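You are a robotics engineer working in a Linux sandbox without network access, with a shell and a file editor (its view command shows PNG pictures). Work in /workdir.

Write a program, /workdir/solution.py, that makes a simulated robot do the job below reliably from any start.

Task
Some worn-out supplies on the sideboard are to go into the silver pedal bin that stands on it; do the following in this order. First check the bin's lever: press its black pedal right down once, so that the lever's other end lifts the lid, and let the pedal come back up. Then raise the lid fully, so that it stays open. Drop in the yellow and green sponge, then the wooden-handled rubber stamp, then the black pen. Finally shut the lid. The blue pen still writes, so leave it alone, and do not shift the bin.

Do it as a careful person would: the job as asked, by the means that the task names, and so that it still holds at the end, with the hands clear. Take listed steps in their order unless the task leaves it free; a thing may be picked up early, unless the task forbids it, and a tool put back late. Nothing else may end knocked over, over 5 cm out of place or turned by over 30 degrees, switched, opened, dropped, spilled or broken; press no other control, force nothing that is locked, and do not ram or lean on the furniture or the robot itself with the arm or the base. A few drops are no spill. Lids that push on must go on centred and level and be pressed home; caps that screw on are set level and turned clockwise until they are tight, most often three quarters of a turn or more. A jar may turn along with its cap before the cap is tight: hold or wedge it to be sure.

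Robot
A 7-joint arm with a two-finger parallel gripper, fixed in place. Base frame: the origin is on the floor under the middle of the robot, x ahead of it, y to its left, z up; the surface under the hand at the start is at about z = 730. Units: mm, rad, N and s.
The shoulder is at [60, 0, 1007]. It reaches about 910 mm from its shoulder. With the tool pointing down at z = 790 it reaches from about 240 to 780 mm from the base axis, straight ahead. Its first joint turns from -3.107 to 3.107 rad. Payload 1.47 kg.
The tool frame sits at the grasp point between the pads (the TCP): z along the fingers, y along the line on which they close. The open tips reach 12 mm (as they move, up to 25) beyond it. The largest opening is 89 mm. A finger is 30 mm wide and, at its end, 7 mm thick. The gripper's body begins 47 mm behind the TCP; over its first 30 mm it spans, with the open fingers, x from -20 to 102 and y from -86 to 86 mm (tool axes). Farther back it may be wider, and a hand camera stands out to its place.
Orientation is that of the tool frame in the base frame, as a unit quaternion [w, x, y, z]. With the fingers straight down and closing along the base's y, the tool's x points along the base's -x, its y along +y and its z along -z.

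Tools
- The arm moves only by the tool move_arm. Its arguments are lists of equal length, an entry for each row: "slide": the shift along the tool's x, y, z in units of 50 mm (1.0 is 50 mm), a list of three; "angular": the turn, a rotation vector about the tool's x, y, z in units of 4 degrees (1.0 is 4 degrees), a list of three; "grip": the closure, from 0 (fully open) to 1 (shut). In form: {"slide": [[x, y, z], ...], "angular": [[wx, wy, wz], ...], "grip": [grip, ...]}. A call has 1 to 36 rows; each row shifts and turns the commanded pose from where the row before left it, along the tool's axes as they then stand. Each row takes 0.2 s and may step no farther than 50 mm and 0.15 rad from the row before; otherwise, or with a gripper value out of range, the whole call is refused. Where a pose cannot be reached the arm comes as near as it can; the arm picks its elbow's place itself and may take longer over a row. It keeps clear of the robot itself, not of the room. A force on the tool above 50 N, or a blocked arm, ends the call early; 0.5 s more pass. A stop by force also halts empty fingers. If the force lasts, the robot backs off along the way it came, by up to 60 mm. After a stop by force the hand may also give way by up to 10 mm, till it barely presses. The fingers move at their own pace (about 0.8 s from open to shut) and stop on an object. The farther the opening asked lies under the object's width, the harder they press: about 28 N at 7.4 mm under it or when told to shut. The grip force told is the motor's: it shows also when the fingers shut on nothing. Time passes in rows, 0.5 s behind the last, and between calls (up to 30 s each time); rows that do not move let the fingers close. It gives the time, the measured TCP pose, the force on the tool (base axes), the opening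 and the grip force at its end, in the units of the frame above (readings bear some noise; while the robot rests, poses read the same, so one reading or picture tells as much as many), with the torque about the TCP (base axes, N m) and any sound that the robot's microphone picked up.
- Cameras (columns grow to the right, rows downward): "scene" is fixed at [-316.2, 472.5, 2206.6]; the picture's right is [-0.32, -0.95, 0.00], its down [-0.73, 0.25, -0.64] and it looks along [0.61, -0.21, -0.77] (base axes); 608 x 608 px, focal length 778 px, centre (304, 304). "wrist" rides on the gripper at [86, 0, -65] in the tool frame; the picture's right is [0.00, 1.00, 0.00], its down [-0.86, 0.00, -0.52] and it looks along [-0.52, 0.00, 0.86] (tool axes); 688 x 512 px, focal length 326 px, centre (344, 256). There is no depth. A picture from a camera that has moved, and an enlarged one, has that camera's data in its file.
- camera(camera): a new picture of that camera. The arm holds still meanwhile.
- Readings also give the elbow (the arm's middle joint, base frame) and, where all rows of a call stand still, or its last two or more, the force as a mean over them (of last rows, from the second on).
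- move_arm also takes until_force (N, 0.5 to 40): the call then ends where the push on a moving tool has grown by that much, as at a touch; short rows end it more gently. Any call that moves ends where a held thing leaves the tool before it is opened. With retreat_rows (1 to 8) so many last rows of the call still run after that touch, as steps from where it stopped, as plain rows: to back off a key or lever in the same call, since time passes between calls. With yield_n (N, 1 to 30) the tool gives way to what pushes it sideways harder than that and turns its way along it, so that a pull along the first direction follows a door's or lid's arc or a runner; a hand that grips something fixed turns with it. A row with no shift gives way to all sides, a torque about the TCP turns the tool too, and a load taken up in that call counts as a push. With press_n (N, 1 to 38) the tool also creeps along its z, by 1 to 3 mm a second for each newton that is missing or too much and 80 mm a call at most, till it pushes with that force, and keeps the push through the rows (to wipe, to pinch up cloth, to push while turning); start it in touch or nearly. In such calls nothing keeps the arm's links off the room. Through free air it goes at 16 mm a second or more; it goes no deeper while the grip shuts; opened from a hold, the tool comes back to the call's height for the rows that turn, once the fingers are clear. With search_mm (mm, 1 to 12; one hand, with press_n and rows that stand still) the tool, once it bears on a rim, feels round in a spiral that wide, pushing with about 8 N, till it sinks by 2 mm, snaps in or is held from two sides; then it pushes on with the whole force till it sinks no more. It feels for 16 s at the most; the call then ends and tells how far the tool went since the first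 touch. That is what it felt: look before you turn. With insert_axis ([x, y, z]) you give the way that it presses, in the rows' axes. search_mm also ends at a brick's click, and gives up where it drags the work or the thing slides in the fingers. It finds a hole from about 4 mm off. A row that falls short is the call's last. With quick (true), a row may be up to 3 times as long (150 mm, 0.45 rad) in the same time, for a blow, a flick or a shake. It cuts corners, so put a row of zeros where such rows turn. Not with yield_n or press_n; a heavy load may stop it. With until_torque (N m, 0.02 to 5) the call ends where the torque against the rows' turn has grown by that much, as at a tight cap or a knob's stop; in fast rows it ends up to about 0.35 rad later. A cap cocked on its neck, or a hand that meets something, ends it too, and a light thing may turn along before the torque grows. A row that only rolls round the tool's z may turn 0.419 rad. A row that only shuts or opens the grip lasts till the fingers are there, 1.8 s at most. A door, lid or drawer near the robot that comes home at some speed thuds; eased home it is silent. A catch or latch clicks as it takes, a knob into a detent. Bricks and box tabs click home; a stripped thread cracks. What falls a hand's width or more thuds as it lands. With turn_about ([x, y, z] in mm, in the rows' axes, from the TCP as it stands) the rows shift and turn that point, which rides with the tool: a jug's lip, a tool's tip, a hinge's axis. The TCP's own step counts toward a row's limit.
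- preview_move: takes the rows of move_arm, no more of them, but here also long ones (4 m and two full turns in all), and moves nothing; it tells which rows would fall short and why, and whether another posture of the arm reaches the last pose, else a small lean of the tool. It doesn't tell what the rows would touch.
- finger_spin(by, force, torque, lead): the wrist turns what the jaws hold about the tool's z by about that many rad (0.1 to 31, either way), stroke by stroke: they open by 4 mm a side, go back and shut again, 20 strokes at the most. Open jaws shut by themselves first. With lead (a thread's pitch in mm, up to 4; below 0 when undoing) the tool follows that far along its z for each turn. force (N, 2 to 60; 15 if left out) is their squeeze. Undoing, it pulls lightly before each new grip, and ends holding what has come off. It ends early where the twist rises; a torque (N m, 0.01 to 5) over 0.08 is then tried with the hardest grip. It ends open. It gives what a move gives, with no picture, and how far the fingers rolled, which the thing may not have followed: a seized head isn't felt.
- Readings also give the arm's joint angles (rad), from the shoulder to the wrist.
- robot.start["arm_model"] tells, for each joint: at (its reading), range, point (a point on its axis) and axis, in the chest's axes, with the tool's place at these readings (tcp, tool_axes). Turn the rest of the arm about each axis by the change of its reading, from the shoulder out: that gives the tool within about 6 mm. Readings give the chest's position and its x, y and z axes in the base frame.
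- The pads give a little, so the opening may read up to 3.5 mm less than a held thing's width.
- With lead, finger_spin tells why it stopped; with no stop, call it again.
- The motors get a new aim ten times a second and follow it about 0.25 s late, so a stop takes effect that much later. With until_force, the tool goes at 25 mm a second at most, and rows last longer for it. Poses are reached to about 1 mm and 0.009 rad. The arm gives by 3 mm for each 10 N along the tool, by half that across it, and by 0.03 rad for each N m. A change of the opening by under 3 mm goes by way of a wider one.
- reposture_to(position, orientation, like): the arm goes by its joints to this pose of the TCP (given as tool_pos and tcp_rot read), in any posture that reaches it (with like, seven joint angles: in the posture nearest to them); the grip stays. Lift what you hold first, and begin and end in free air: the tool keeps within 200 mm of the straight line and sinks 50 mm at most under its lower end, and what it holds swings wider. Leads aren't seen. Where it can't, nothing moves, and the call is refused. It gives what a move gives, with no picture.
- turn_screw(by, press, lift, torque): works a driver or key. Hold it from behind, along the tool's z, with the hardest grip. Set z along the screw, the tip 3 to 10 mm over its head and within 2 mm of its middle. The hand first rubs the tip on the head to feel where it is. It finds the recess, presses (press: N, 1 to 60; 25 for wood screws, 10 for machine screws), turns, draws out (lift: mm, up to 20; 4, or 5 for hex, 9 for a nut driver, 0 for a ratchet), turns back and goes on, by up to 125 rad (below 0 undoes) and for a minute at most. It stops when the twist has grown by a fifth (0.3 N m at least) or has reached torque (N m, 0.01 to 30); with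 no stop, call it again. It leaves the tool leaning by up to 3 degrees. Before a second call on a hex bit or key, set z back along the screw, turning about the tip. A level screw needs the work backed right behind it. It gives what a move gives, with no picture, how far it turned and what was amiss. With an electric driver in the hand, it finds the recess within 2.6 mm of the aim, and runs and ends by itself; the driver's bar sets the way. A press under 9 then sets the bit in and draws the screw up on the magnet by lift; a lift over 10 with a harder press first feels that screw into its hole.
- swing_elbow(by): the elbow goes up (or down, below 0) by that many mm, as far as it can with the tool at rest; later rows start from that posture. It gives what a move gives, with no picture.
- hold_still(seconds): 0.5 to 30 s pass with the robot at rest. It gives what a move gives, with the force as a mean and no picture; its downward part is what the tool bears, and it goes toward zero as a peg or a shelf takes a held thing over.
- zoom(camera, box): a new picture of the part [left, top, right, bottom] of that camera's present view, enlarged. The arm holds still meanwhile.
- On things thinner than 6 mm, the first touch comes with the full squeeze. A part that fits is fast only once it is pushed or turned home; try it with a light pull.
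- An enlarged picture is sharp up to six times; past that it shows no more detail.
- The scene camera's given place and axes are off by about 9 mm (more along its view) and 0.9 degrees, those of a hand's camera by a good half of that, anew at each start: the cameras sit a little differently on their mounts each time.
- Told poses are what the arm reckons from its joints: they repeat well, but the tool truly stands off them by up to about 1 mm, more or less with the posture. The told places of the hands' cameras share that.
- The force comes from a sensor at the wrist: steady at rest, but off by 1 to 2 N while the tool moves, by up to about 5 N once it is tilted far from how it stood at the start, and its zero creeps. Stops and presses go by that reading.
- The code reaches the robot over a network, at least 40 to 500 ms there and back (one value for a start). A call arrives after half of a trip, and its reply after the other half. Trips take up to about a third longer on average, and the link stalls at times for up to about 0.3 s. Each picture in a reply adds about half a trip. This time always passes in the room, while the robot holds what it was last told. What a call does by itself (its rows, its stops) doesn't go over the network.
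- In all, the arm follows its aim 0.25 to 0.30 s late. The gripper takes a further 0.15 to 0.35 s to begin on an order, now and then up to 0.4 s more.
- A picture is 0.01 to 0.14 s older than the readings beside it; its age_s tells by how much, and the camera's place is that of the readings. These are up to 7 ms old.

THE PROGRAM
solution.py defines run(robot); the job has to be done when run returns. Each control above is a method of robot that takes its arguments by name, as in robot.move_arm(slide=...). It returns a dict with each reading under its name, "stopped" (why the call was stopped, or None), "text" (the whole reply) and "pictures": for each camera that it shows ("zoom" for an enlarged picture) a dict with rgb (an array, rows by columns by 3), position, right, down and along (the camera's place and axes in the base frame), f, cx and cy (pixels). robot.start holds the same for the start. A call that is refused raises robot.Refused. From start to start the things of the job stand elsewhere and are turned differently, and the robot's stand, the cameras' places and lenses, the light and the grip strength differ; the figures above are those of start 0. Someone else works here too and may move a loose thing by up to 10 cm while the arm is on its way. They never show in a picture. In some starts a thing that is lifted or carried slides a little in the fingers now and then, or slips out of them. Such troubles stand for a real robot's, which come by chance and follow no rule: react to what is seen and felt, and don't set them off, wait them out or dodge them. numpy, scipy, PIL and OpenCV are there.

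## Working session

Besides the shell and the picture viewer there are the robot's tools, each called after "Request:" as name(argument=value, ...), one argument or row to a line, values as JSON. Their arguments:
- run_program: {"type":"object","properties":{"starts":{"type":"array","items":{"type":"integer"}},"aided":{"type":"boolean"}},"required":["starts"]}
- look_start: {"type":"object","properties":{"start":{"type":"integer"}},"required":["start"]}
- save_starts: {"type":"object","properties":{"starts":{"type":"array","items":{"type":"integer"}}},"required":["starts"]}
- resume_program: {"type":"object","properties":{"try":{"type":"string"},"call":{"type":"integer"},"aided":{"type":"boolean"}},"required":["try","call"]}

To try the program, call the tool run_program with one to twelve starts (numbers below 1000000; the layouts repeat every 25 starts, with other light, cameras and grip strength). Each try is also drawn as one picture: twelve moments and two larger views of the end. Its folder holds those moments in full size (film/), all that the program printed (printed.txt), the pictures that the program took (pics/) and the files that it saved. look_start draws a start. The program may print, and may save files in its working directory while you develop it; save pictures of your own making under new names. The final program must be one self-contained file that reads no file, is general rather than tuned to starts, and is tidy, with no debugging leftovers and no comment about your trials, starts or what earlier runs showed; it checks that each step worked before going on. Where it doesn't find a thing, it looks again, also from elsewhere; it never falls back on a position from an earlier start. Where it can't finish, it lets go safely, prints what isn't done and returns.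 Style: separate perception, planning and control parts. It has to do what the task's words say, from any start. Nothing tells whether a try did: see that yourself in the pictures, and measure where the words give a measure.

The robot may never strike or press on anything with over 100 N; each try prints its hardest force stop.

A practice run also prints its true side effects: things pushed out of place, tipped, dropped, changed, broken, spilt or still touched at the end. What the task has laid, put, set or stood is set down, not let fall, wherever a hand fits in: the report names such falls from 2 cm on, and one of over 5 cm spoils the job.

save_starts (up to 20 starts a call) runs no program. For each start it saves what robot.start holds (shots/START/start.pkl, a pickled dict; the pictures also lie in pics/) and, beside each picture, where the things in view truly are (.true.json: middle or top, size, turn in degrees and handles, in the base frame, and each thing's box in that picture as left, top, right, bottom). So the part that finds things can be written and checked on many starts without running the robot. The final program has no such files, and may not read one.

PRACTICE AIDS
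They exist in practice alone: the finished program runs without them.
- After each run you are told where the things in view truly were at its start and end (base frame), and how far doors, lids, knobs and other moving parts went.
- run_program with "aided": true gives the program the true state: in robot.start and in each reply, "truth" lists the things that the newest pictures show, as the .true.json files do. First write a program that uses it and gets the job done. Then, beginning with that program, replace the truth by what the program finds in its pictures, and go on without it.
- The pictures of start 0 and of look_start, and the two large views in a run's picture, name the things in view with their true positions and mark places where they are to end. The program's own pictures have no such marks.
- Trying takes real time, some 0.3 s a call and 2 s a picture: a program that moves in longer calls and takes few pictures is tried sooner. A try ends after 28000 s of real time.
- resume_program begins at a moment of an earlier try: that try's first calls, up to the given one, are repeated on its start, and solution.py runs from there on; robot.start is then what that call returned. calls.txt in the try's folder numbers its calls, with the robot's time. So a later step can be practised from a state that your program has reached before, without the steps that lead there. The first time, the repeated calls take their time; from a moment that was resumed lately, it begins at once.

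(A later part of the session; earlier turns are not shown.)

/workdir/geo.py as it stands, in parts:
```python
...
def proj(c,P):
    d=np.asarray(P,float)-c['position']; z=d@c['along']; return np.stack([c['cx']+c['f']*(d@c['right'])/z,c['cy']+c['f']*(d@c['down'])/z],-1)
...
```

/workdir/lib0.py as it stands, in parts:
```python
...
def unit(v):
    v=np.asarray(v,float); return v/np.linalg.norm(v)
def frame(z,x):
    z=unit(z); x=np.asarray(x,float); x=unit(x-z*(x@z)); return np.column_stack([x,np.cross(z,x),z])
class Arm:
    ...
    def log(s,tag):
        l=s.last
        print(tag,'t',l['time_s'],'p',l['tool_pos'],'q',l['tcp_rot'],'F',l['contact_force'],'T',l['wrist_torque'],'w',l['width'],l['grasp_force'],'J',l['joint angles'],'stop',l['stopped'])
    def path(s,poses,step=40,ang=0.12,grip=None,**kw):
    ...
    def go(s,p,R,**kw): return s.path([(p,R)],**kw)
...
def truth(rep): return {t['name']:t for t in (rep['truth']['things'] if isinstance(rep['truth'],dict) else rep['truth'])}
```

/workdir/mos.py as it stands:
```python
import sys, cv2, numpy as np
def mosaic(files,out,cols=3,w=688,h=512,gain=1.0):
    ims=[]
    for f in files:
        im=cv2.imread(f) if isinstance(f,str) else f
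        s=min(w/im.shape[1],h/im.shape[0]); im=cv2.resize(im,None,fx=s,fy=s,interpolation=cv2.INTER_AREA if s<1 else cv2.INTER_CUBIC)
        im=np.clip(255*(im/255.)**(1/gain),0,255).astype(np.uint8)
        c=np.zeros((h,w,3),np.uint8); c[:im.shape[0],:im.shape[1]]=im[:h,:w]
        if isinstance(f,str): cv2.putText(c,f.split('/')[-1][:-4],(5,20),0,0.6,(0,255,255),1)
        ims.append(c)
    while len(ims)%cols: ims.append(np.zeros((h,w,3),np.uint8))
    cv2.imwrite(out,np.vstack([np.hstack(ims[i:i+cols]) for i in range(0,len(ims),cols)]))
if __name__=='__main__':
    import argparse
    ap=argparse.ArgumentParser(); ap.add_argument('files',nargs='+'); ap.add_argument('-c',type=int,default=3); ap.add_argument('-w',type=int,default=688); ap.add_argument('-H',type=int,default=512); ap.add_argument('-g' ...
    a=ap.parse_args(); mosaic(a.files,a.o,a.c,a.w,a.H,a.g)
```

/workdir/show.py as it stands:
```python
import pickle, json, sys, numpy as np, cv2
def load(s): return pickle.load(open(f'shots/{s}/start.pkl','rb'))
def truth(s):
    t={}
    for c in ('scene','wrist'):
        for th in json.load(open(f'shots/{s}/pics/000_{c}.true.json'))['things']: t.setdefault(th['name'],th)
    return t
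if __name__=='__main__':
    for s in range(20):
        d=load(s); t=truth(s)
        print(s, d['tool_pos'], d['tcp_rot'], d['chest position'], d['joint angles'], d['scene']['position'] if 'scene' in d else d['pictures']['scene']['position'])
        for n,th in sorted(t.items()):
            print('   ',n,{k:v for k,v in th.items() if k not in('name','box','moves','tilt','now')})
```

```bash
cd /workdir; cat > kin0.py <<'E'
import numpy as np, pickle
from scipy.spatial.transform import Rotation as Rot
class Kin:
    def __init__(s,start):
        m=start['arm_model']; s.at=np.array(m['at']); s.lim=np.array(m['range']); s.pt=np.array(m['point'])+start['chest position']; s.ax=np.array(m['axis']); s.ax/=np.linalg.norm(s.ax,axis=1)[:,None]
        s.tcp=np.array(m['tcp'])+start['chest position']; s.R0=np.array(m['tool_axes']).T
    def fk(s,q):
        R=np.eye(3); t=np.zeros(3); P=[];A=[];F=[]
        for i in range(7):
            P.append(R@s.pt[i]+t); A.append(R@s.ax[i])
            r=Rot.from_rotvec(s.ax[i]*(q[i]-s.at[i])).as_matrix()
            t=t+R@(s.pt[i]-r@s.pt[i]); R=R@r; F.append((R,t))
        return R@s.tcp+t,R@s.R0,np.array(P),np.array(A),F
    def jac(s,q):
        p,R,P,A,_=s.fk(q); return p,R,np.vstack([np.cross(A,p-P).T/1000,A.T])
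E
cat > fit.py <<'E'
from kin0 import *
from show import load
k=Kin(load(0)); rec=pickle.load(open('runs/005_start0/rec.pkl','rb'))
def sim(r,W=np.ones(7),lam=0,qh=None,sub=1):
    q=np.array(r['j0']); p0,R0,*_=k.fk(q); p1,R1,*_=k.fk(np.array(r['j1'])); n=r['n']*sub
    rv=Rot.from_matrix(R0.T@R1).as_rotvec()
    for i in range(1,n+1):
        P=p0+(p1-p0)*i/n; Q=R0@Rot.from_rotvec(rv*i/n).as_matrix()
        for it in range(3):
            p,R,J=k.jac(q); e=np.r_[(P-p)/1000,Rot.from_matrix(Q@R.T).as_rotvec()]
            Jw=J/W; Jp=(Jw.T)@np.linalg.inv(Jw@J.T+1e-6*np.eye(6)); dq=Jp@e
            if it==0 and lam: dq+=(np.eye(7)-Jp@J)@(lam*(qh-q))
            q=q+dq
    return q
if __name__=='__main__':
  np.set_printoptions(precision=2,suppress=True,linewidth=200)
  for i,r in enumerate(rec):
    p,R,*_=k.fk(np.array(r['j1']))
    q=sim(r); print(i,r['n'],np.round(p-r['p1'],1),'j0',np.array(r['j0']),'j1',np.array(r['j1']),'minnorm diff',q-r['j1'])
E
python3 fit.py
```

```text
0 8 [0.2 0.1 0.1] j0 [ 1.35 -0.81 -0.56  1.71 -0.46  2.11 -2.45] j1 [ 1.59 -0.51 -0.93  1.86 -1.06  1.02 -2.41] minnorm diff [ 0.01 -0.01 -0.   -0.   -0.01  0.01  0.  ]
1 9 [ 0.5 -0.5 -0. ] j0 [ 1.59 -0.51 -0.93  1.86 -1.06  1.02 -2.41] j1 [ 3.06 -0.43 -1.62  0.76 -0.66  2.19 -2.83] minnorm diff [-1.58  0.77  0.35  0.03  1.05 -0.08 -0.52]
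2 10 [ 0.1 -0.3 -0.3] j0 [ 3.06 -0.43 -1.62  0.76 -0.66  2.19 -2.83] j1 [ 1.89 -0.56 -1.22  1.31 -0.96  1.69 -2.55] minnorm diff [-0.04  0.05 -0.04  0.01  0.07 -0.04 -0.03]
3 7 [0.1 0.  0. ] j0 [ 1.89 -0.56 -1.22  1.31 -0.96  1.69 -2.55] j1 [ 2.13 -0.98 -0.45  1.19 -1.51  2.47 -3.06] minnorm diff [-0.53  0.27 -0.32  0.05  0.6  -0.43 -0.16]
4 14 [0.1 0.2 0.2] j0 [ 2.13 -0.98 -0.45  1.19 -1.51  2.47 -3.06] j1 [ 2.77 -0.95 -0.58  1.18 -1.61  2.46 -3.06] minnorm diff [-0.15  0.08 -0.12  0.    0.2  -0.14 -0.01]
5 9 [ 0.2 -0.3 -0.1] j0 [ 2.77 -0.95 -0.58  1.18 -1.61  2.46 -3.06] j1 [ 2.17 -1.37  0.2   2.04 -1.38  2.78 -2.53] minnorm diff [ 0.02  0.    0.01 -0.   -0.01  0.02  0.01]
6 10 [-0.6  0.1  0.1] j0 [ 2.17 -1.37  0.2   2.04 -1.38  2.78 -2.53] j1 [ 1.25 -1.38 -0.25  1.32 -1.47  2.76 -2.85] minnorm diff [ 0.27 -0.03  0.29  0.02 -0.39  0.25 -0.05]
7 10 [-0.1 -0.2 -0.2] j0 [ 1.25 -1.38 -0.25  1.32 -1.47  2.76 -2.85] j1 [ 1.69 -1.11 -0.17  1.63 -1.14  2.35 -2.52] minnorm diff [ 0.02 -0.    0.01 -0.   -0.01  0.01  0.01]
8 9 [-0.3 -0.1 -0.2] j0 [ 1.69 -1.11 -0.17  1.63 -1.14  2.35 -2.52] j1 [ 1.   -1.26 -0.48  1.77 -1.5   2.14 -3.06] minnorm diff [ 0.3  -0.12  0.16  0.01 -0.27  0.29 -0.02]
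9 10 [0.3 0.5 0.4] j0 [ 1.   -1.26 -0.48  1.77 -1.5   2.14 -3.06] j1 [ 0.85 -1.55 -0.06  1.88 -0.89  2.02 -1.9 ] minnorm diff [ 0.01 -0.    0.01 -0.   -0.01  0.01  0.01]
10 2 [ 0.2 -0.1  0. ] j0 [ 0.85 -1.55 -0.06  1.88 -0.89  2.02 -1.9 ] j1 [ 0.82 -1.54 -0.1   2.   -0.75  1.99 -1.64] minnorm diff [ 0.01 -0.    0.   -0.   -0.    0.01  0.01]
11 9 [0.7 0.1 0.1] j0 [ 0.82 -1.54 -0.1   2.   -0.75  1.99 -1.64] j1 [ 0.92 -1.18 -0.37  1.9  -1.43  2.08 -2.58] minnorm diff [ 0.01 -0.    0.   -0.   -0.    0.01  0.  ]
12 14 [ 0.4 -0.5  0.2] j0 [ 0.92 -1.18 -0.37  1.9  -1.43  2.08 -2.58] j1 [ 2.01 -0.56 -0.75  1.15 -0.59  2.13 -3.02] minnorm diff [-0.25  0.11  0.    0.02  0.17 -0.08 -0.12]
13 11 [ 0.3 -0.3  0. ] j0 [ 2.01 -0.56 -0.75  1.15 -0.59  2.13 -3.02] j1 [ 2.08 -0.43 -1.19  0.93 -0.55  1.9  -2.15] minnorm diff [-0.05  0.05 -0.05  0.01  0.09 -0.03 -0.04]
14 11 [ 0.2  0.1 -0.1] j0 [ 2.08 -0.43 -1.19  0.93 -0.55  1.9  -2.15] j1 [ 1.13 -1.42 -0.25  2.03 -0.42  2.29 -1.76] minnorm diff [-0.06  0.01 -0.01  0.01  0.01 -0.02 -0.06]
15 7 [-0.   0.2  0.4] j0 [-0.15 -1.06 -0.27  2.1  -0.07  1.97 -2.84] j1 [ 0.14 -0.54  0.08  1.35  0.1   2.03 -2.6 ] minnorm diff [-0.17 -0.01  0.05 -0.    0.07  0.01 -0.08]
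16 4 [ 0.5  0.6 -0.3] j0 [ 0.14 -0.54  0.08  1.35  0.1   2.03 -2.6 ] j1 [ 0.13 -0.6  -0.1   1.69  0.07  1.9  -2.79] minnorm diff [ 0.01 -0.   -0.    0.   -0.   -0.    0.  ]
17 11 [0.4 0.3 0.7] j0 [ 0.13 -0.6  -0.1   1.69  0.07  1.9  -2.79] j1 [-0.24 -0.96 -0.68  2.15 -0.35  1.14 -2.74] minnorm diff [-0.  0.  0.  0.  0. -0. -0.]
18 14 [-0.3  0.   0.2] j0 [-0.24 -0.96 -0.68  2.15 -0.35  1.14 -2.74] j1 [ 0.14 -0.26  0.09  1.18  0.09  1.74 -2.43] minnorm diff [-0.03 -0.    0.02 -0.    0.01  0.   -0.01]
19 10 [-0.1  0.2 -0.1] j0 [ 0.14 -0.26  0.09  1.18  0.09  1.74 -2.43] j1 [ 0.96 -0.48 -0.16  1.65 -0.14  1.73 -3.06] minnorm diff [-0.55  0.    0.31  0.    0.21 -0.01 -0.2 ]
20 9 [ 0.1  0.1 -0.6] j0 [ 0.96 -0.48 -0.16  1.65 -0.14  1.73 -3.06] j1 [ 0.59 -1.02 -0.18  2.05 -0.24  1.55 -2.48] minnorm diff [-0.  0.  0.  0.  0. -0. -0.]
21 6 [-0.1 -0.1  0.3] j0 [ 0.59 -1.02 -0.18  2.05 -0.24  1.55 -2.48] j1 [ 0.66 -0.35 -0.65  1.3  -0.2   1.67 -2.66] minnorm diff [-0.  0.  0.  0.  0. -0. -0.]
22 10 [-0.1 -0.3 -0.4] j0 [ 0.66 -0.35 -0.65  1.3  -0.2   1.67 -2.66] j1 [ 0.18 -1.19 -0.52  2.01 -0.63  1.91 -2.69] minnorm diff [ 0.01 -0.    0.   -0.   -0.    0.    0.01]
23 16 [-0.3 -0.3  0.5] j0 [ 0.18 -1.19 -0.52  2.01 -0.63  1.91 -2.69] j1 [ 2.05 -0.78 -0.56  1.53 -1.12  1.58 -3.06] minnorm diff [-1.06  0.3   0.29  0.07  0.76 -0.42 -0.38]
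24 15 [ 0.4 -0.2  0. ] j0 [ 2.05 -0.78 -0.56  1.53 -1.12  1.58 -3.06] j1 [ 1.43 -1.02 -0.48  2.03 -0.94  1.78 -1.54] minnorm diff [ 0.02 -0.01 -0.   -0.   -0.01  0.02  0.01]
25 7 [ 0.7 -0.  -0.1] j0 [ 1.43 -1.02 -0.48  2.03 -0.94  1.78 -1.54] j1 [ 1.22 -1.45 -0.23  2.02 -0.43  2.33 -1.68] minnorm diff [-0.  0. -0.  0.  0. -0. -0.]
26 7 [ 0.5 -0.1 -0.4] j0 [ 0.37 -0.55 -0.19  1.75 -0.11  1.93 -2.98] j1 [ 0.34 -0.27 -0.09  1.78 -0.02  0.93 -2.41] minnorm diff [-0.02  0.    0.02  0.    0.01 -0.   -0.01]
27 16 [ 0.5 -0.3  0. ] j0 [ 0.34 -0.27 -0.09  1.78 -0.02  0.93 -2.41] j1 [ 1.8  -0.48 -0.38  1.87 -0.86  1.37 -3.06] minnorm diff [-1.05  0.01  0.7   0.05  0.46 -0.26 -0.3 ]
28 13 [ 0.1 -0.8 -0.1] j0 [ 1.8  -0.48 -0.38  1.87 -0.86  1.37 -3.06] j1 [ 2.19 -1.4  -0.32  2.08 -1.62  2.4  -3.06] minnorm diff [-0.78  0.31 -0.14  0.03  0.47 -0.72 -0.12]
29 9 [ 0.2 -0.   0. ] j0 [ 2.19 -1.4  -0.32  2.08 -1.62  2.4  -3.06] j1 [ 2.89 -0.99 -0.61  1.3  -1.53  2.4  -3.06] minnorm diff [-0.1   0.06 -0.07  0.    0.13 -0.1  -0.01]
30 13 [ 0.4  0.6 -0. ] j0 [ 2.89 -0.99 -0.61  1.3  -1.53  2.4  -3.06] j1 [ 2.29 -0.9  -0.51  0.92 -1.73  2.35 -2.44] minnorm diff [ 0.07 -0.03  0.08  0.01 -0.13  0.06 -0.01]
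31 6 [-0.1  0.   0.3] j0 [ 2.29 -0.9  -0.51  0.92 -1.73  2.35 -2.44] j1 [ 2.38 -1.62 -0.29  1.98 -1.41  2.33 -1.68] minnorm diff [-0.04  0.01 -0.03  0.    0.03 -0.04 -0.01]
32 9 [ 0.1  0.  -0.3] j0 [ 2.38 -1.62 -0.29  1.98 -1.41  2.33 -1.68] j1 [ 2.68 -0.94 -0.67  2.06 -1.53  2.23 -1.96] minnorm diff [ 0.06 -0.04 -0.   -0.   -0.04  0.06  0.  ]
33 9 [ 0.3  0.1 -0.1] j0 [ 2.68 -0.94 -0.67  2.06 -1.53  2.23 -1.96] j1 [ 2.7  -0.77 -0.55  1.59 -0.88  1.76 -2.44] minnorm diff [ 0.4  -0.17  0.05 -0.03 -0.3   0.28  0.14]
34 13 [ 0.2 -0.   0.2] j0 [ 2.7  -0.77 -0.55  1.59 -0.88  1.76 -2.44] j1 [ 2.04 -1.2  -0.68  1.84 -1.38  2.01 -2.26] minnorm diff [ 0. -0.  0. -0. -0.  0.  0.]
35 7 [ 0.3 -0.   0.2] j0 [ 2.04 -1.2  -0.68  1.84 -1.38  2.01 -2.26] j1 [ 1.73 -1.23 -0.24  1.66 -1.1   2.35 -2.3 ] minnorm diff [-0.  0. -0.  0.  0. -0. -0.]
36 5 [ 0.2 -0.3 -0.3] j0 [ 1.73 -1.23 -0.24  1.66 -1.1   2.35 -2.3 ] j1 [ 1.79 -1.19 -0.35  1.96 -0.59  2.28 -1.92] minnorm diff [ 0.01 -0.    0.   -0.   -0.    0.01  0.01]
```

```bash
cd /workdir; cat > ex4.py <<'E'
def run(robot):
    a=Arm(robot); T=truth(robot.start)
    c=np.array(T['pedal bin']['centre']); h=np.array(T['pedal']['handles'][0]); f=unit([h[0]-c[0],h[1]-c[1],0]); up=np.array([0,0,1.]); l=np.cross(f,up)
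    H=np.array(T['pedal bin lid']['pivot'])
    def lid():
        r=robot.camera(camera='scene'); t=truth(r); print('   lid',t['pedal bin lid']['now'],t['pedal bin']['centre'],t['pedal bin']['yaw'],t['pedal bin']['tilt'])
    z=unit(-f*np.cos(0.5)+l*np.sin(0.5)-up*0.2)
    R=frame(z,-l)   # camera to the right
    a.last=robot.swing_elbow(by=100); a.log('swing')
    a.go(a.cp,a.cR@Rot.from_rotvec([0,0,1.3]).as_matrix(),grip=1.0)
    if a.R[:,0]@l>0: R=frame(z,l)
    print(a.R)
    def at(th,off=-4,r=265):
        th=np.radians(th); er=f*np.cos(th)+up*np.sin(th); en=-f*np.sin(th)+up*np.cos(th)
        return H+er*r+en*(off-7*abs(en@R[:,1]))-z*25
    a.go(at(0,-14)+f*50+up*100,R)
    a.go(at(0,-14)+f*50,R); robot.camera(camera='wrist')
    a.go(at(0,-14),R,step=10); robot.camera(camera='wrist'); lid()
    for th in (5,10,20,30):
        a.go(at(th),R,step=10); a.last=robot.hold_still(seconds=0.5); print(th,a.last['contact_force']); lid()
    a.go(at(30,r=310),R,step=45); print([x for x in a.last['text'].split('\n')[-3:]], a.last['text'])
    for i in range(4): lid()
    a.go(at(0,-14)+f*50,R)
    a.go(at(0,-14),R,step=10)
    a.path([(at(t),R) for t in range(0,76,5)],step=12); lid()
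    for th in (78,81,84,86,88):
        a.go(at(th),R,step=10); a.last=robot.hold_still(seconds=1); print(th,a.last['contact_force'],a.last['text'][-100:]); lid()
    robot.camera(camera='wrist')
    a.go(at(88)+f*150,R); robot.camera(camera='wrist'); lid()
    R2=frame(-f*0.45-up,R[:,0])
    a.go(c+f*60+up*330,R2,grip=0); robot.camera(camera='wrist'); lid()
    R2=frame(-f*0.2-up+l*0.3,R[:,0])
    a.go(c+f*40+up*250,R2,grip=0); robot.camera(camera='wrist'); lid()
E
cat lib0.py ex4.py > solution.py
```

```text
(no output)
```

Request:
run_program(
  starts=[2],
  aided=true,
)

```text
start 2: the program ran to its end; ended at 69 s after 54 calls; force stops 0; side effects: none; picture: runs/006_start2/film.png
truly, at the start (base frame, mm): pedal middle [390.0, 300.0, 769.0], turned to -0.0 degrees (shut 0.0, open 6.0); pedal bin lid middle [539.0, 300.0, 1093.0], turned to -0.0 degrees (shut 0.0, open 94.0); sponge middle [410.0, 90.0, 746.0]; pedal bin middle [540.0, 300.0, 902.0], turned -90.0 degrees; rubber stamp middle [550.0, 90.0, 769.0], turned 90.0 degrees; pen middle [391.0, 475.0, 735.0], turned 90.0 degrees
truly, at the end (base frame, mm): pedal middle [390.0, 300.0, 769.0], turned to -0.0 degrees (shut 0.0, open 6.0); pedal bin lid middle [675.0, 300.0, 1205.0], turned to 87.9 degrees (shut 0.0, open 94.0); sponge middle [410.0, 90.0, 746.0]; pedal bin middle [540.0, 300.0, 902.0], turned -90.0 degrees; rubber stamp middle [550.0, 90.0, 769.0], turned 90.0 degrees; pen middle [391.0, 475.0, 735.0], turned 90.0 degrees
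truly, parts that move: pedal turns from 0 (shut) to 6 (open) degrees: -0 at the start, -0 to -0 on the way, -0 at the end; pedal bin lid turns from 0 (shut) to 94 (open) degrees: -0 at the start, -0 to 87.9 on the way, 87.9 at the end
0, 1006.9]
chest axes: [[1.0, 0.0, 0.0], [0.0, 1.0, 0.0], [0.0, 0.0, 1.0]]
   lid 77.8 [540.0, 300.0, 902.0] -90.0 0
move err [-0.9  0.3  0.5] [-0.08 -0.01 -0.14] t 47.1 p [594.6, 288.5, 1345.1] q [0.295, 0.43, 0.643, 0.561] F [-1.1, -0.7, 0.3] T [-0.03, -0.04, -0.02] w 0.0 22.8 J [-1.531, -0.236, 1.616, 1.29, -2.238, -0.574, 1.03] stop None
81 [-1.1, -0.8, 0.2] chest position: [-0.0, -0.0, 1006.9]
chest axes: [[1.0, 0.0, 0.0], [0.0, 1.0, 0.0], [0.0, 0.0, 1.0]]
   lid 80.7 [540.0, 300.0, 902.0] -90.0 0
move err [-0.2 -0.   0.4] [ 0.14  0.04 -0.17] t 50.6 p [609.4, 288.2, 1347.2] q [0.294, 0.431, 0.642, 0.562] F [-1.0, -0.8, 0.3] T [-0.03, -0.03, 0.01] w 0.0 22.5 J [-1.733, -0.293, 1.731, 1.222, -2.126, -0.628, 0.984] stop None
84 [-1.1, -0.9, 0.1] chest position: [-0.0, -0.0, 1006.9]
chest axes: [[1.0, 0.0, 0.0], [0.0, 1.0, 0.0], [0.0, 0.0, 1.0]]
   lid 83.9 [540.0, 300.0, 902.0] -90.0 0
move err [-0.6  0.5  0.5] [-0.08 -0.01 -0.14] t 53.8 p [618.4, 288.7, 1348.3] q [0.295, 0.43, 0.643, 0.561] F [-0.7, -0.7, 0.5] T [-0.04, -0.02, 0.01] w 0.0 22.4 J [-1.833, -0.333, 1.778, 1.175, -2.063, -0.661, 0.969] stop None
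86 [-0.8, -0.6, 0.3] chest position: [-0.0, -0.0, 1006.9]
chest axes: [[1.0, 0.0, 0.0], [0.0, 1.0, 0.0], [0.0, 0.0, 1.0]]
   lid 85.8 [540.0, 300.0, 902.0] -90.0 0
move err [-0.4  0.4  0.9] [-0.08 -0.01 -0.14] t 57.1 p [628.0, 288.6, 1349.4] q [0.295, 0.43, 0.643, 0.561] F [-0.7, -0.9, 0.5] T [-0.03, -0.02, 0.04] w 0.0 22.4 J [-1.93, -0.379, 1.815, 1.117, -2.005, -0.7, 0.965] stop None
88 [-0.8, -1.0, 0.3] chest position: [-0.0, -0.0, 1006.9]
chest axes: [[1.0, 0.0, 0.0], [0.0, 1.0, 0.0], [0.0, 0.0, 1.0]]
   lid 87.9 [540.0, 300.0, 902.0] -90.0 0
move err [-0.6 -0.   0.6] [ 0.14  0.04 -0.17] t 61.7 p [477.8, 288.2, 1349.1] q [0.294, 0.431, 0.642, 0.562] F [-1.3, -0.3, 0.3] T [-0.05, -0.05, -0.06] w 0.0 22.1 J [-0.559, -0.469, 0.651, 1.653, -2.178, -0.613, 1.025] stop None
   lid 87.9 [540.0, 300.0, 902.0] -90.0 0
move err [-0.9 -4.6 38.7] [ 12.02 -15.41   2.32] t 65.2 p [479.1, 295.4, 1270.7] q [0.223, 0.518, 0.779, 0.275] F [0.0, -0.2, -0.3] T [0.01, -0.06, -0.02] w 88.8 0.0 J [-2.107, -0.651, 1.635, 0.463, -2.187, -1.616, 1.522] stop None
   lid 87.9 [540.0, 300.0, 902.0] -90.0 0
move err [19.1 12.  49.1] [ 12.09 -15.49   2.47] t 67.7 p [519.1, 312.0, 1201.1] q [0.062, 0.466, 0.82, 0.327] F [-0.7, 0.0, -0.2] T [0.0, -0.14, -0.09] w 88.8 0.0 J [-2.145, -0.602, 1.906, 0.871, -2.068, -1.457, 1.197] stop None
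   lid 87.9 [540.0, 300.0, 902.0] -90.0 0
```

```bash
cd /workdir; python3 - <<'E'
import re
n=0
for l in open('runs/006_start2/printed.txt'):
    l=l.rstrip()
    if l.startswith(('move','swing','rep')): print(re.sub(r' q \[.*? J',' J',l)[:190])
    elif not l.startswith(('chest','time','tool','tcp','contact','wrist','width','grasp','joint','elbow')): print(l[:150])
    n+=1
    if l.startswith('78'): break
E
ls runs/006_start2/pics | grep wrist.png | tr '\n' ' '; python3 mos.py $(ls runs/006_start2/pics/*wrist.png | tail -6)
```

```text
swing t 1.6 p [327.3, 4.6, 1228.8] J [0.675, -0.595, -0.346, 1.747, -0.206, 1.957, -2.834] stop None
move err [-0.2  0.2  0. ] [-0.16 -0.02 -0.1 ] t 4.6 p [326.9, 4.8, 1229.3] J [0.311, -0.546, -0.159, 1.754, -0.091, 1.927, -1.698] stop None
[[-2.67686564e-01  9.63505972e-01  3.82136423e-04]
 [ 9.63501970e-01  2.67686564e-01 -2.80300067e-03]
 [-2.80300067e-03 -3.82136423e-04 -9.99995999e-01]]
move err [ 0.1 -0.4  0.4] [-0.14 -0.16  0.09] t 7.9 p [328.6, 287.8, 1163.5] J [0.326, -1.082, 0.627, 2.922, 0.248, -0.115, -1.152] stop None
move err [-0.3  0.2  0.4] [ 0.1  -0.02 -0.09] t 11.0 p [328.2, 288.4, 1063.5] J [0.707, -0.862, 0.182, 2.857, -2.126, 0.34, 0.895] stop None
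move err [0.3 0.3 0.7] [-0.03  0.06 -0.08] t 13.3 p [378.8, 288.5, 1063.8] J [0.761, -0.675, 0.016, 2.749, -2.384, 0.396, 1.026] stop None
   lid -0.0 [540.0, 300.0, 902.0] -90.0 0
move err [-0.1 -0.2 -0.4] [-0.03  0.06 -0.08] t 15.9 p [378.4, 288.0, 1095.7] J [0.702, -0.717, 0.035, 2.693, -2.283, 0.295, 0.911] stop None
5 [-0.9, -0.7, -0.8]
   lid 5.4 [540.0, 300.0, 902.0] -90.0 0
move err [-0.4  0.5  0.5] [ 0.04  0.01 -0.04] t 19.1 p [380.2, 288.7, 1119.6] J [0.653, -0.731, 0.051, 2.646, -2.21, 0.225, 0.829] stop None
10 [-1.7, -0.1, -0.7]
   lid 8.9 [540.0, 300.0, 902.0] -90.0 0
move err [-0.1  0.7  0. ] [ 0.    0.12 -0.15] t 22.8 p [390.6, 288.9, 1164.3] J [0.51, -0.724, 0.096, 2.536, -2.072, 0.079, 0.688] stop None
20 [-0.8, -0.5, -0.8]
   lid 18.8 [540.0, 300.0, 902.0] -90.0 0
move err [0.4 0.2 0.3] [-0.1   0.09 -0.03] t 26.3 p [409.0, 288.4, 1207.4] J [0.312, -0.686, 0.164, 2.417, -1.888, -0.082, 0.515] stop None
30 [-1.0, -0.8, -0.9]
   lid 29.1 [540.0, 300.0, 902.0] -90.0 0
move err [ 0.1 -0.   0.6] [ 0.06 -0.1  -0.16] t 29.2 p [369.8, 288.2, 1230.2] J [-0.168, -0.915, 0.422, 2.367, -1.864, -0.457, 0.707] stop None
['chest position: [-0.0, -0.0, 1006.9]', 'chest axes: [[1.0, 0.0, 0.0], [0.0, 1.0, 0.0], [0.0, 0.0, 1.0]]', 'heard: thud'] time_s: 29.2
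heard: thud
   lid -0.0 [540.0, 300.0, 902.0] -90.0 0
   lid -0.0 [540.0, 300.0, 902.0] -90.0 0
   lid -0.0 [540.0, 300.0, 902.0] -90.0 0
   lid -0.0 [540.0, 300.0, 902.0] -90.0 0
move err [-0.8  0.1  1. ] [ 0.04  0.01 -0.04] t 32.9 p [327.7, 288.3, 1064.1] J [0.688, -0.866, 0.199, 2.854, -2.122, 0.328, 0.902] stop None
move err [0.1 0.1 0.6] [ 0.04  0.01 -0.04] t 34.8 p [378.6, 288.3, 1063.7] J [0.745, -0.674, 0.031, 2.745, -2.389, 0.389, 1.038] stop None
move err [-0.4 -0.   0. ] [ 0.14  0.04 -0.17] t 41.9 p [567.5, 288.2, 1338.0] J [-1.042, -0.234, 1.173, 1.438, -2.246, -0.529, 1.007] stop None
   lid 74.7 [540.0, 300.0, 902.0] -90.0 0
move err [-0.5  0.2  0.7] [-0.08 -0.01 -0.14] t 43.6 p [581.1, 288.4, 1342.4] J [-1.283, -0.201, 1.433, 1.349, -2.328, -0.534, 1.077] stop None
78 [-1.0, -0.8, 0.3] chest position: [-0.0, -0.0, 1006.9]
000_wrist.png 006_wrist.png 009_wrist.png 048_wrist.png 050_wrist.png 053_wrist.png 056_wrist.png 
```

View /workdir/my/m.png

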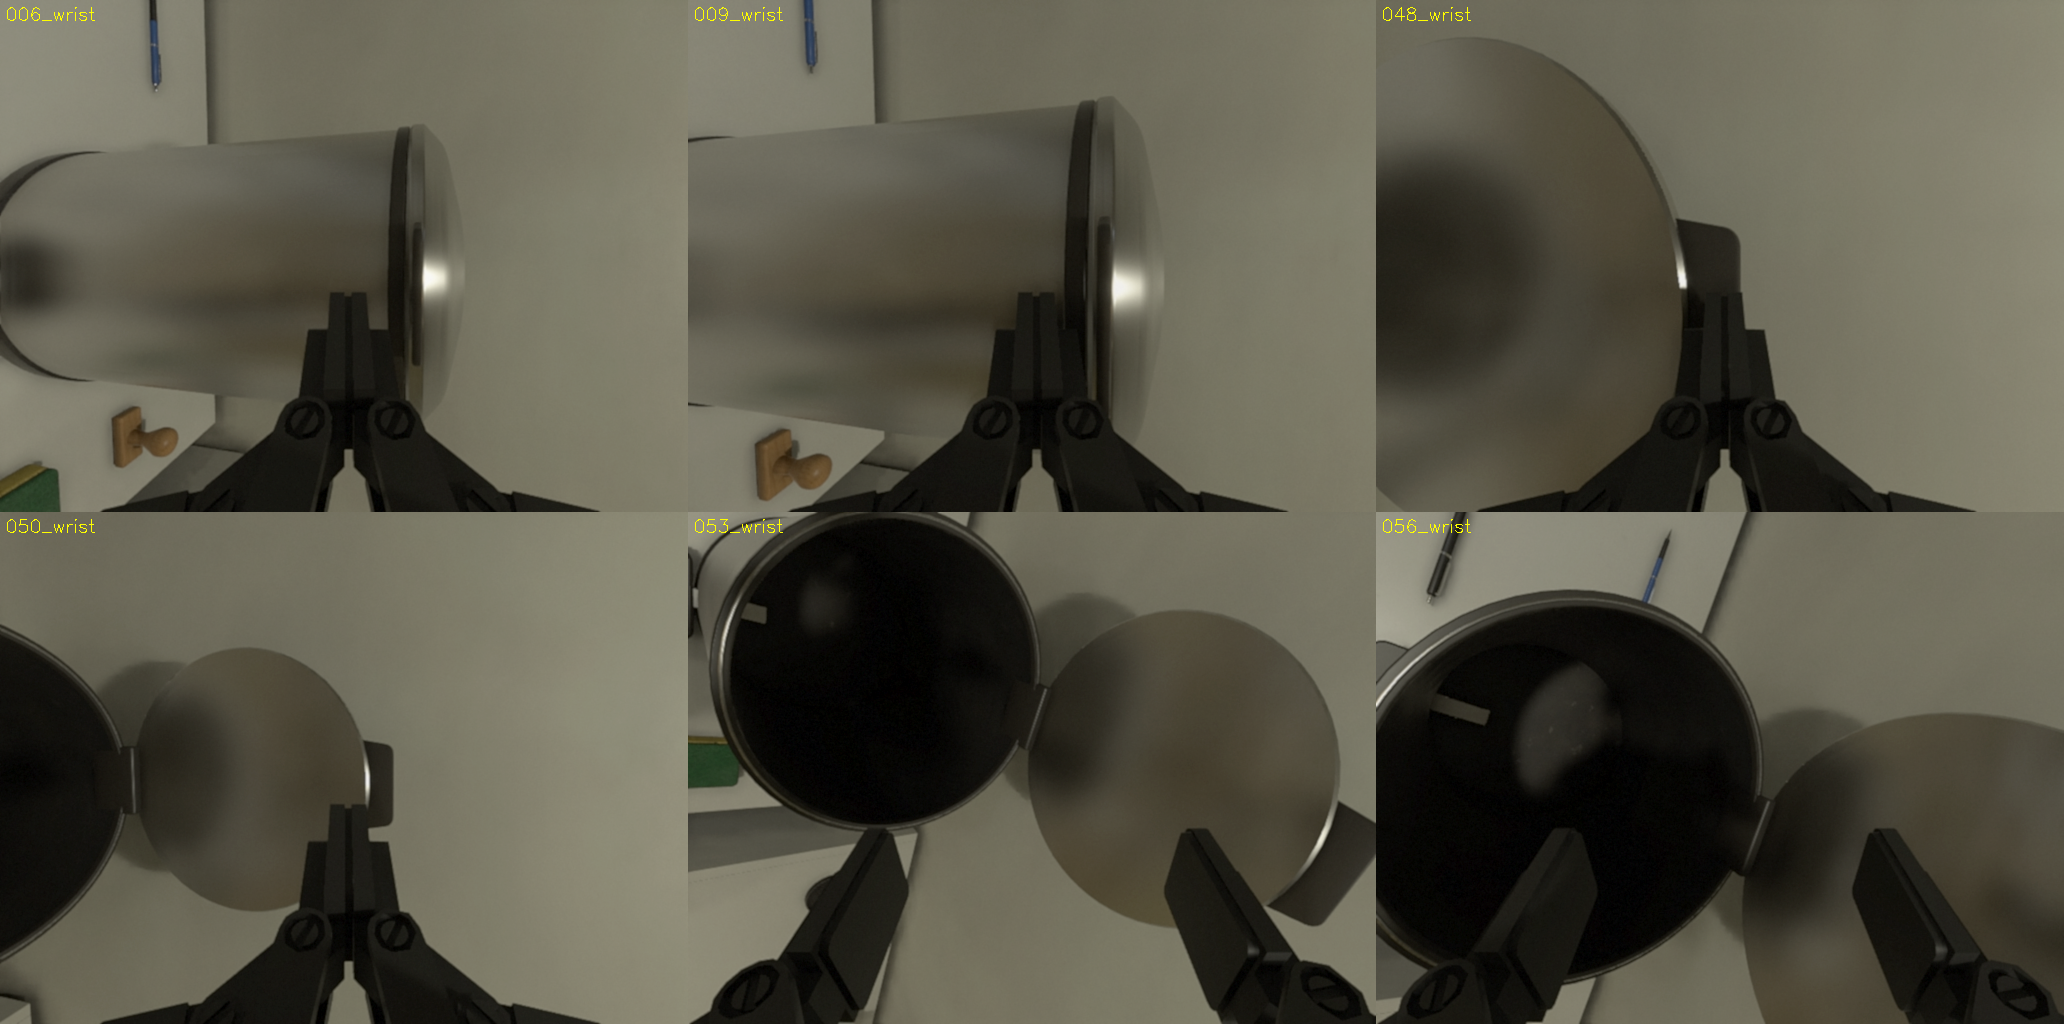

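```bash
cd /workdir; cat > ov.py <<'E'
from kin0 import *; from show import load; from geo import *
import sys
def spheres(k,q,w=89):
    p,R,P,A,F=k.fk(q); S=[]
    sh,el,wr=P[1],P[3],P[5]
    for t in np.linspace(0,1,4): S.append((el+A[3]*(-60+120*t),55))
    b=wr-A[4]*342.5
    for t in np.linspace(0,1,8): S.append((b+A[4]*342.5*t,50))
    for t in (-1,1): S.append((wr+A[5]*60*t,42))
    for z in (-250,-210,-170): S.append((p+R[:,2]*z,45))
    for x,y,z,r in [(0,25,-120,40),(0,-25,-120,40),(0,30,-85,35),(0,-30,-85,35),(0,70,-68,20),(0,-70,-68,20),(86,0,-65,22),(60,0,-100,14),(-60,0,-120,25),(0,50,-30,18),(0,-50,-30,18),(0,48,-2,15),(0,-48,-2,15)]:
        S.append((p+R@[x,y,z],r))
    return S
ims=[]
for s in (54,19,4,17,2,31):
    d=load(s); k=Kin(d); c=d['pictures']['scene']; Z=3
    im=cv2.resize(c['rgb'][:,:,::-1],None,fx=Z,fy=Z,interpolation=cv2.INTER_CUBIC); im=np.clip(im*1.3,0,255).astype(np.uint8)
    S=spheres(k,np.array(d['joint angles']))
    for i,(p,r) in enumerate(S):
        u=proj(c,p)*Z; cv2.circle(im,tuple(int(x) for x in u),int(Z*r*c['f']/((p-c['position'])@c['along'])),(0,0,255) if i!=12 else (0,255,0),1)
    u=(proj(c,S[16][0])*Z).astype(int); im=cv2.copyMakeBorder(im,400,400,400,400,0)
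    ims.append(cv2.resize(im[u[1]:u[1]+800,u[0]:u[0]+800],(600,600),interpolation=cv2.INTER_AREA))
cv2.imwrite('my/m.png',np.vstack([np.hstack(ims[:3]),np.hstack(ims[3:])]))
E
python3 ov.py
```

```text
(no output)
```

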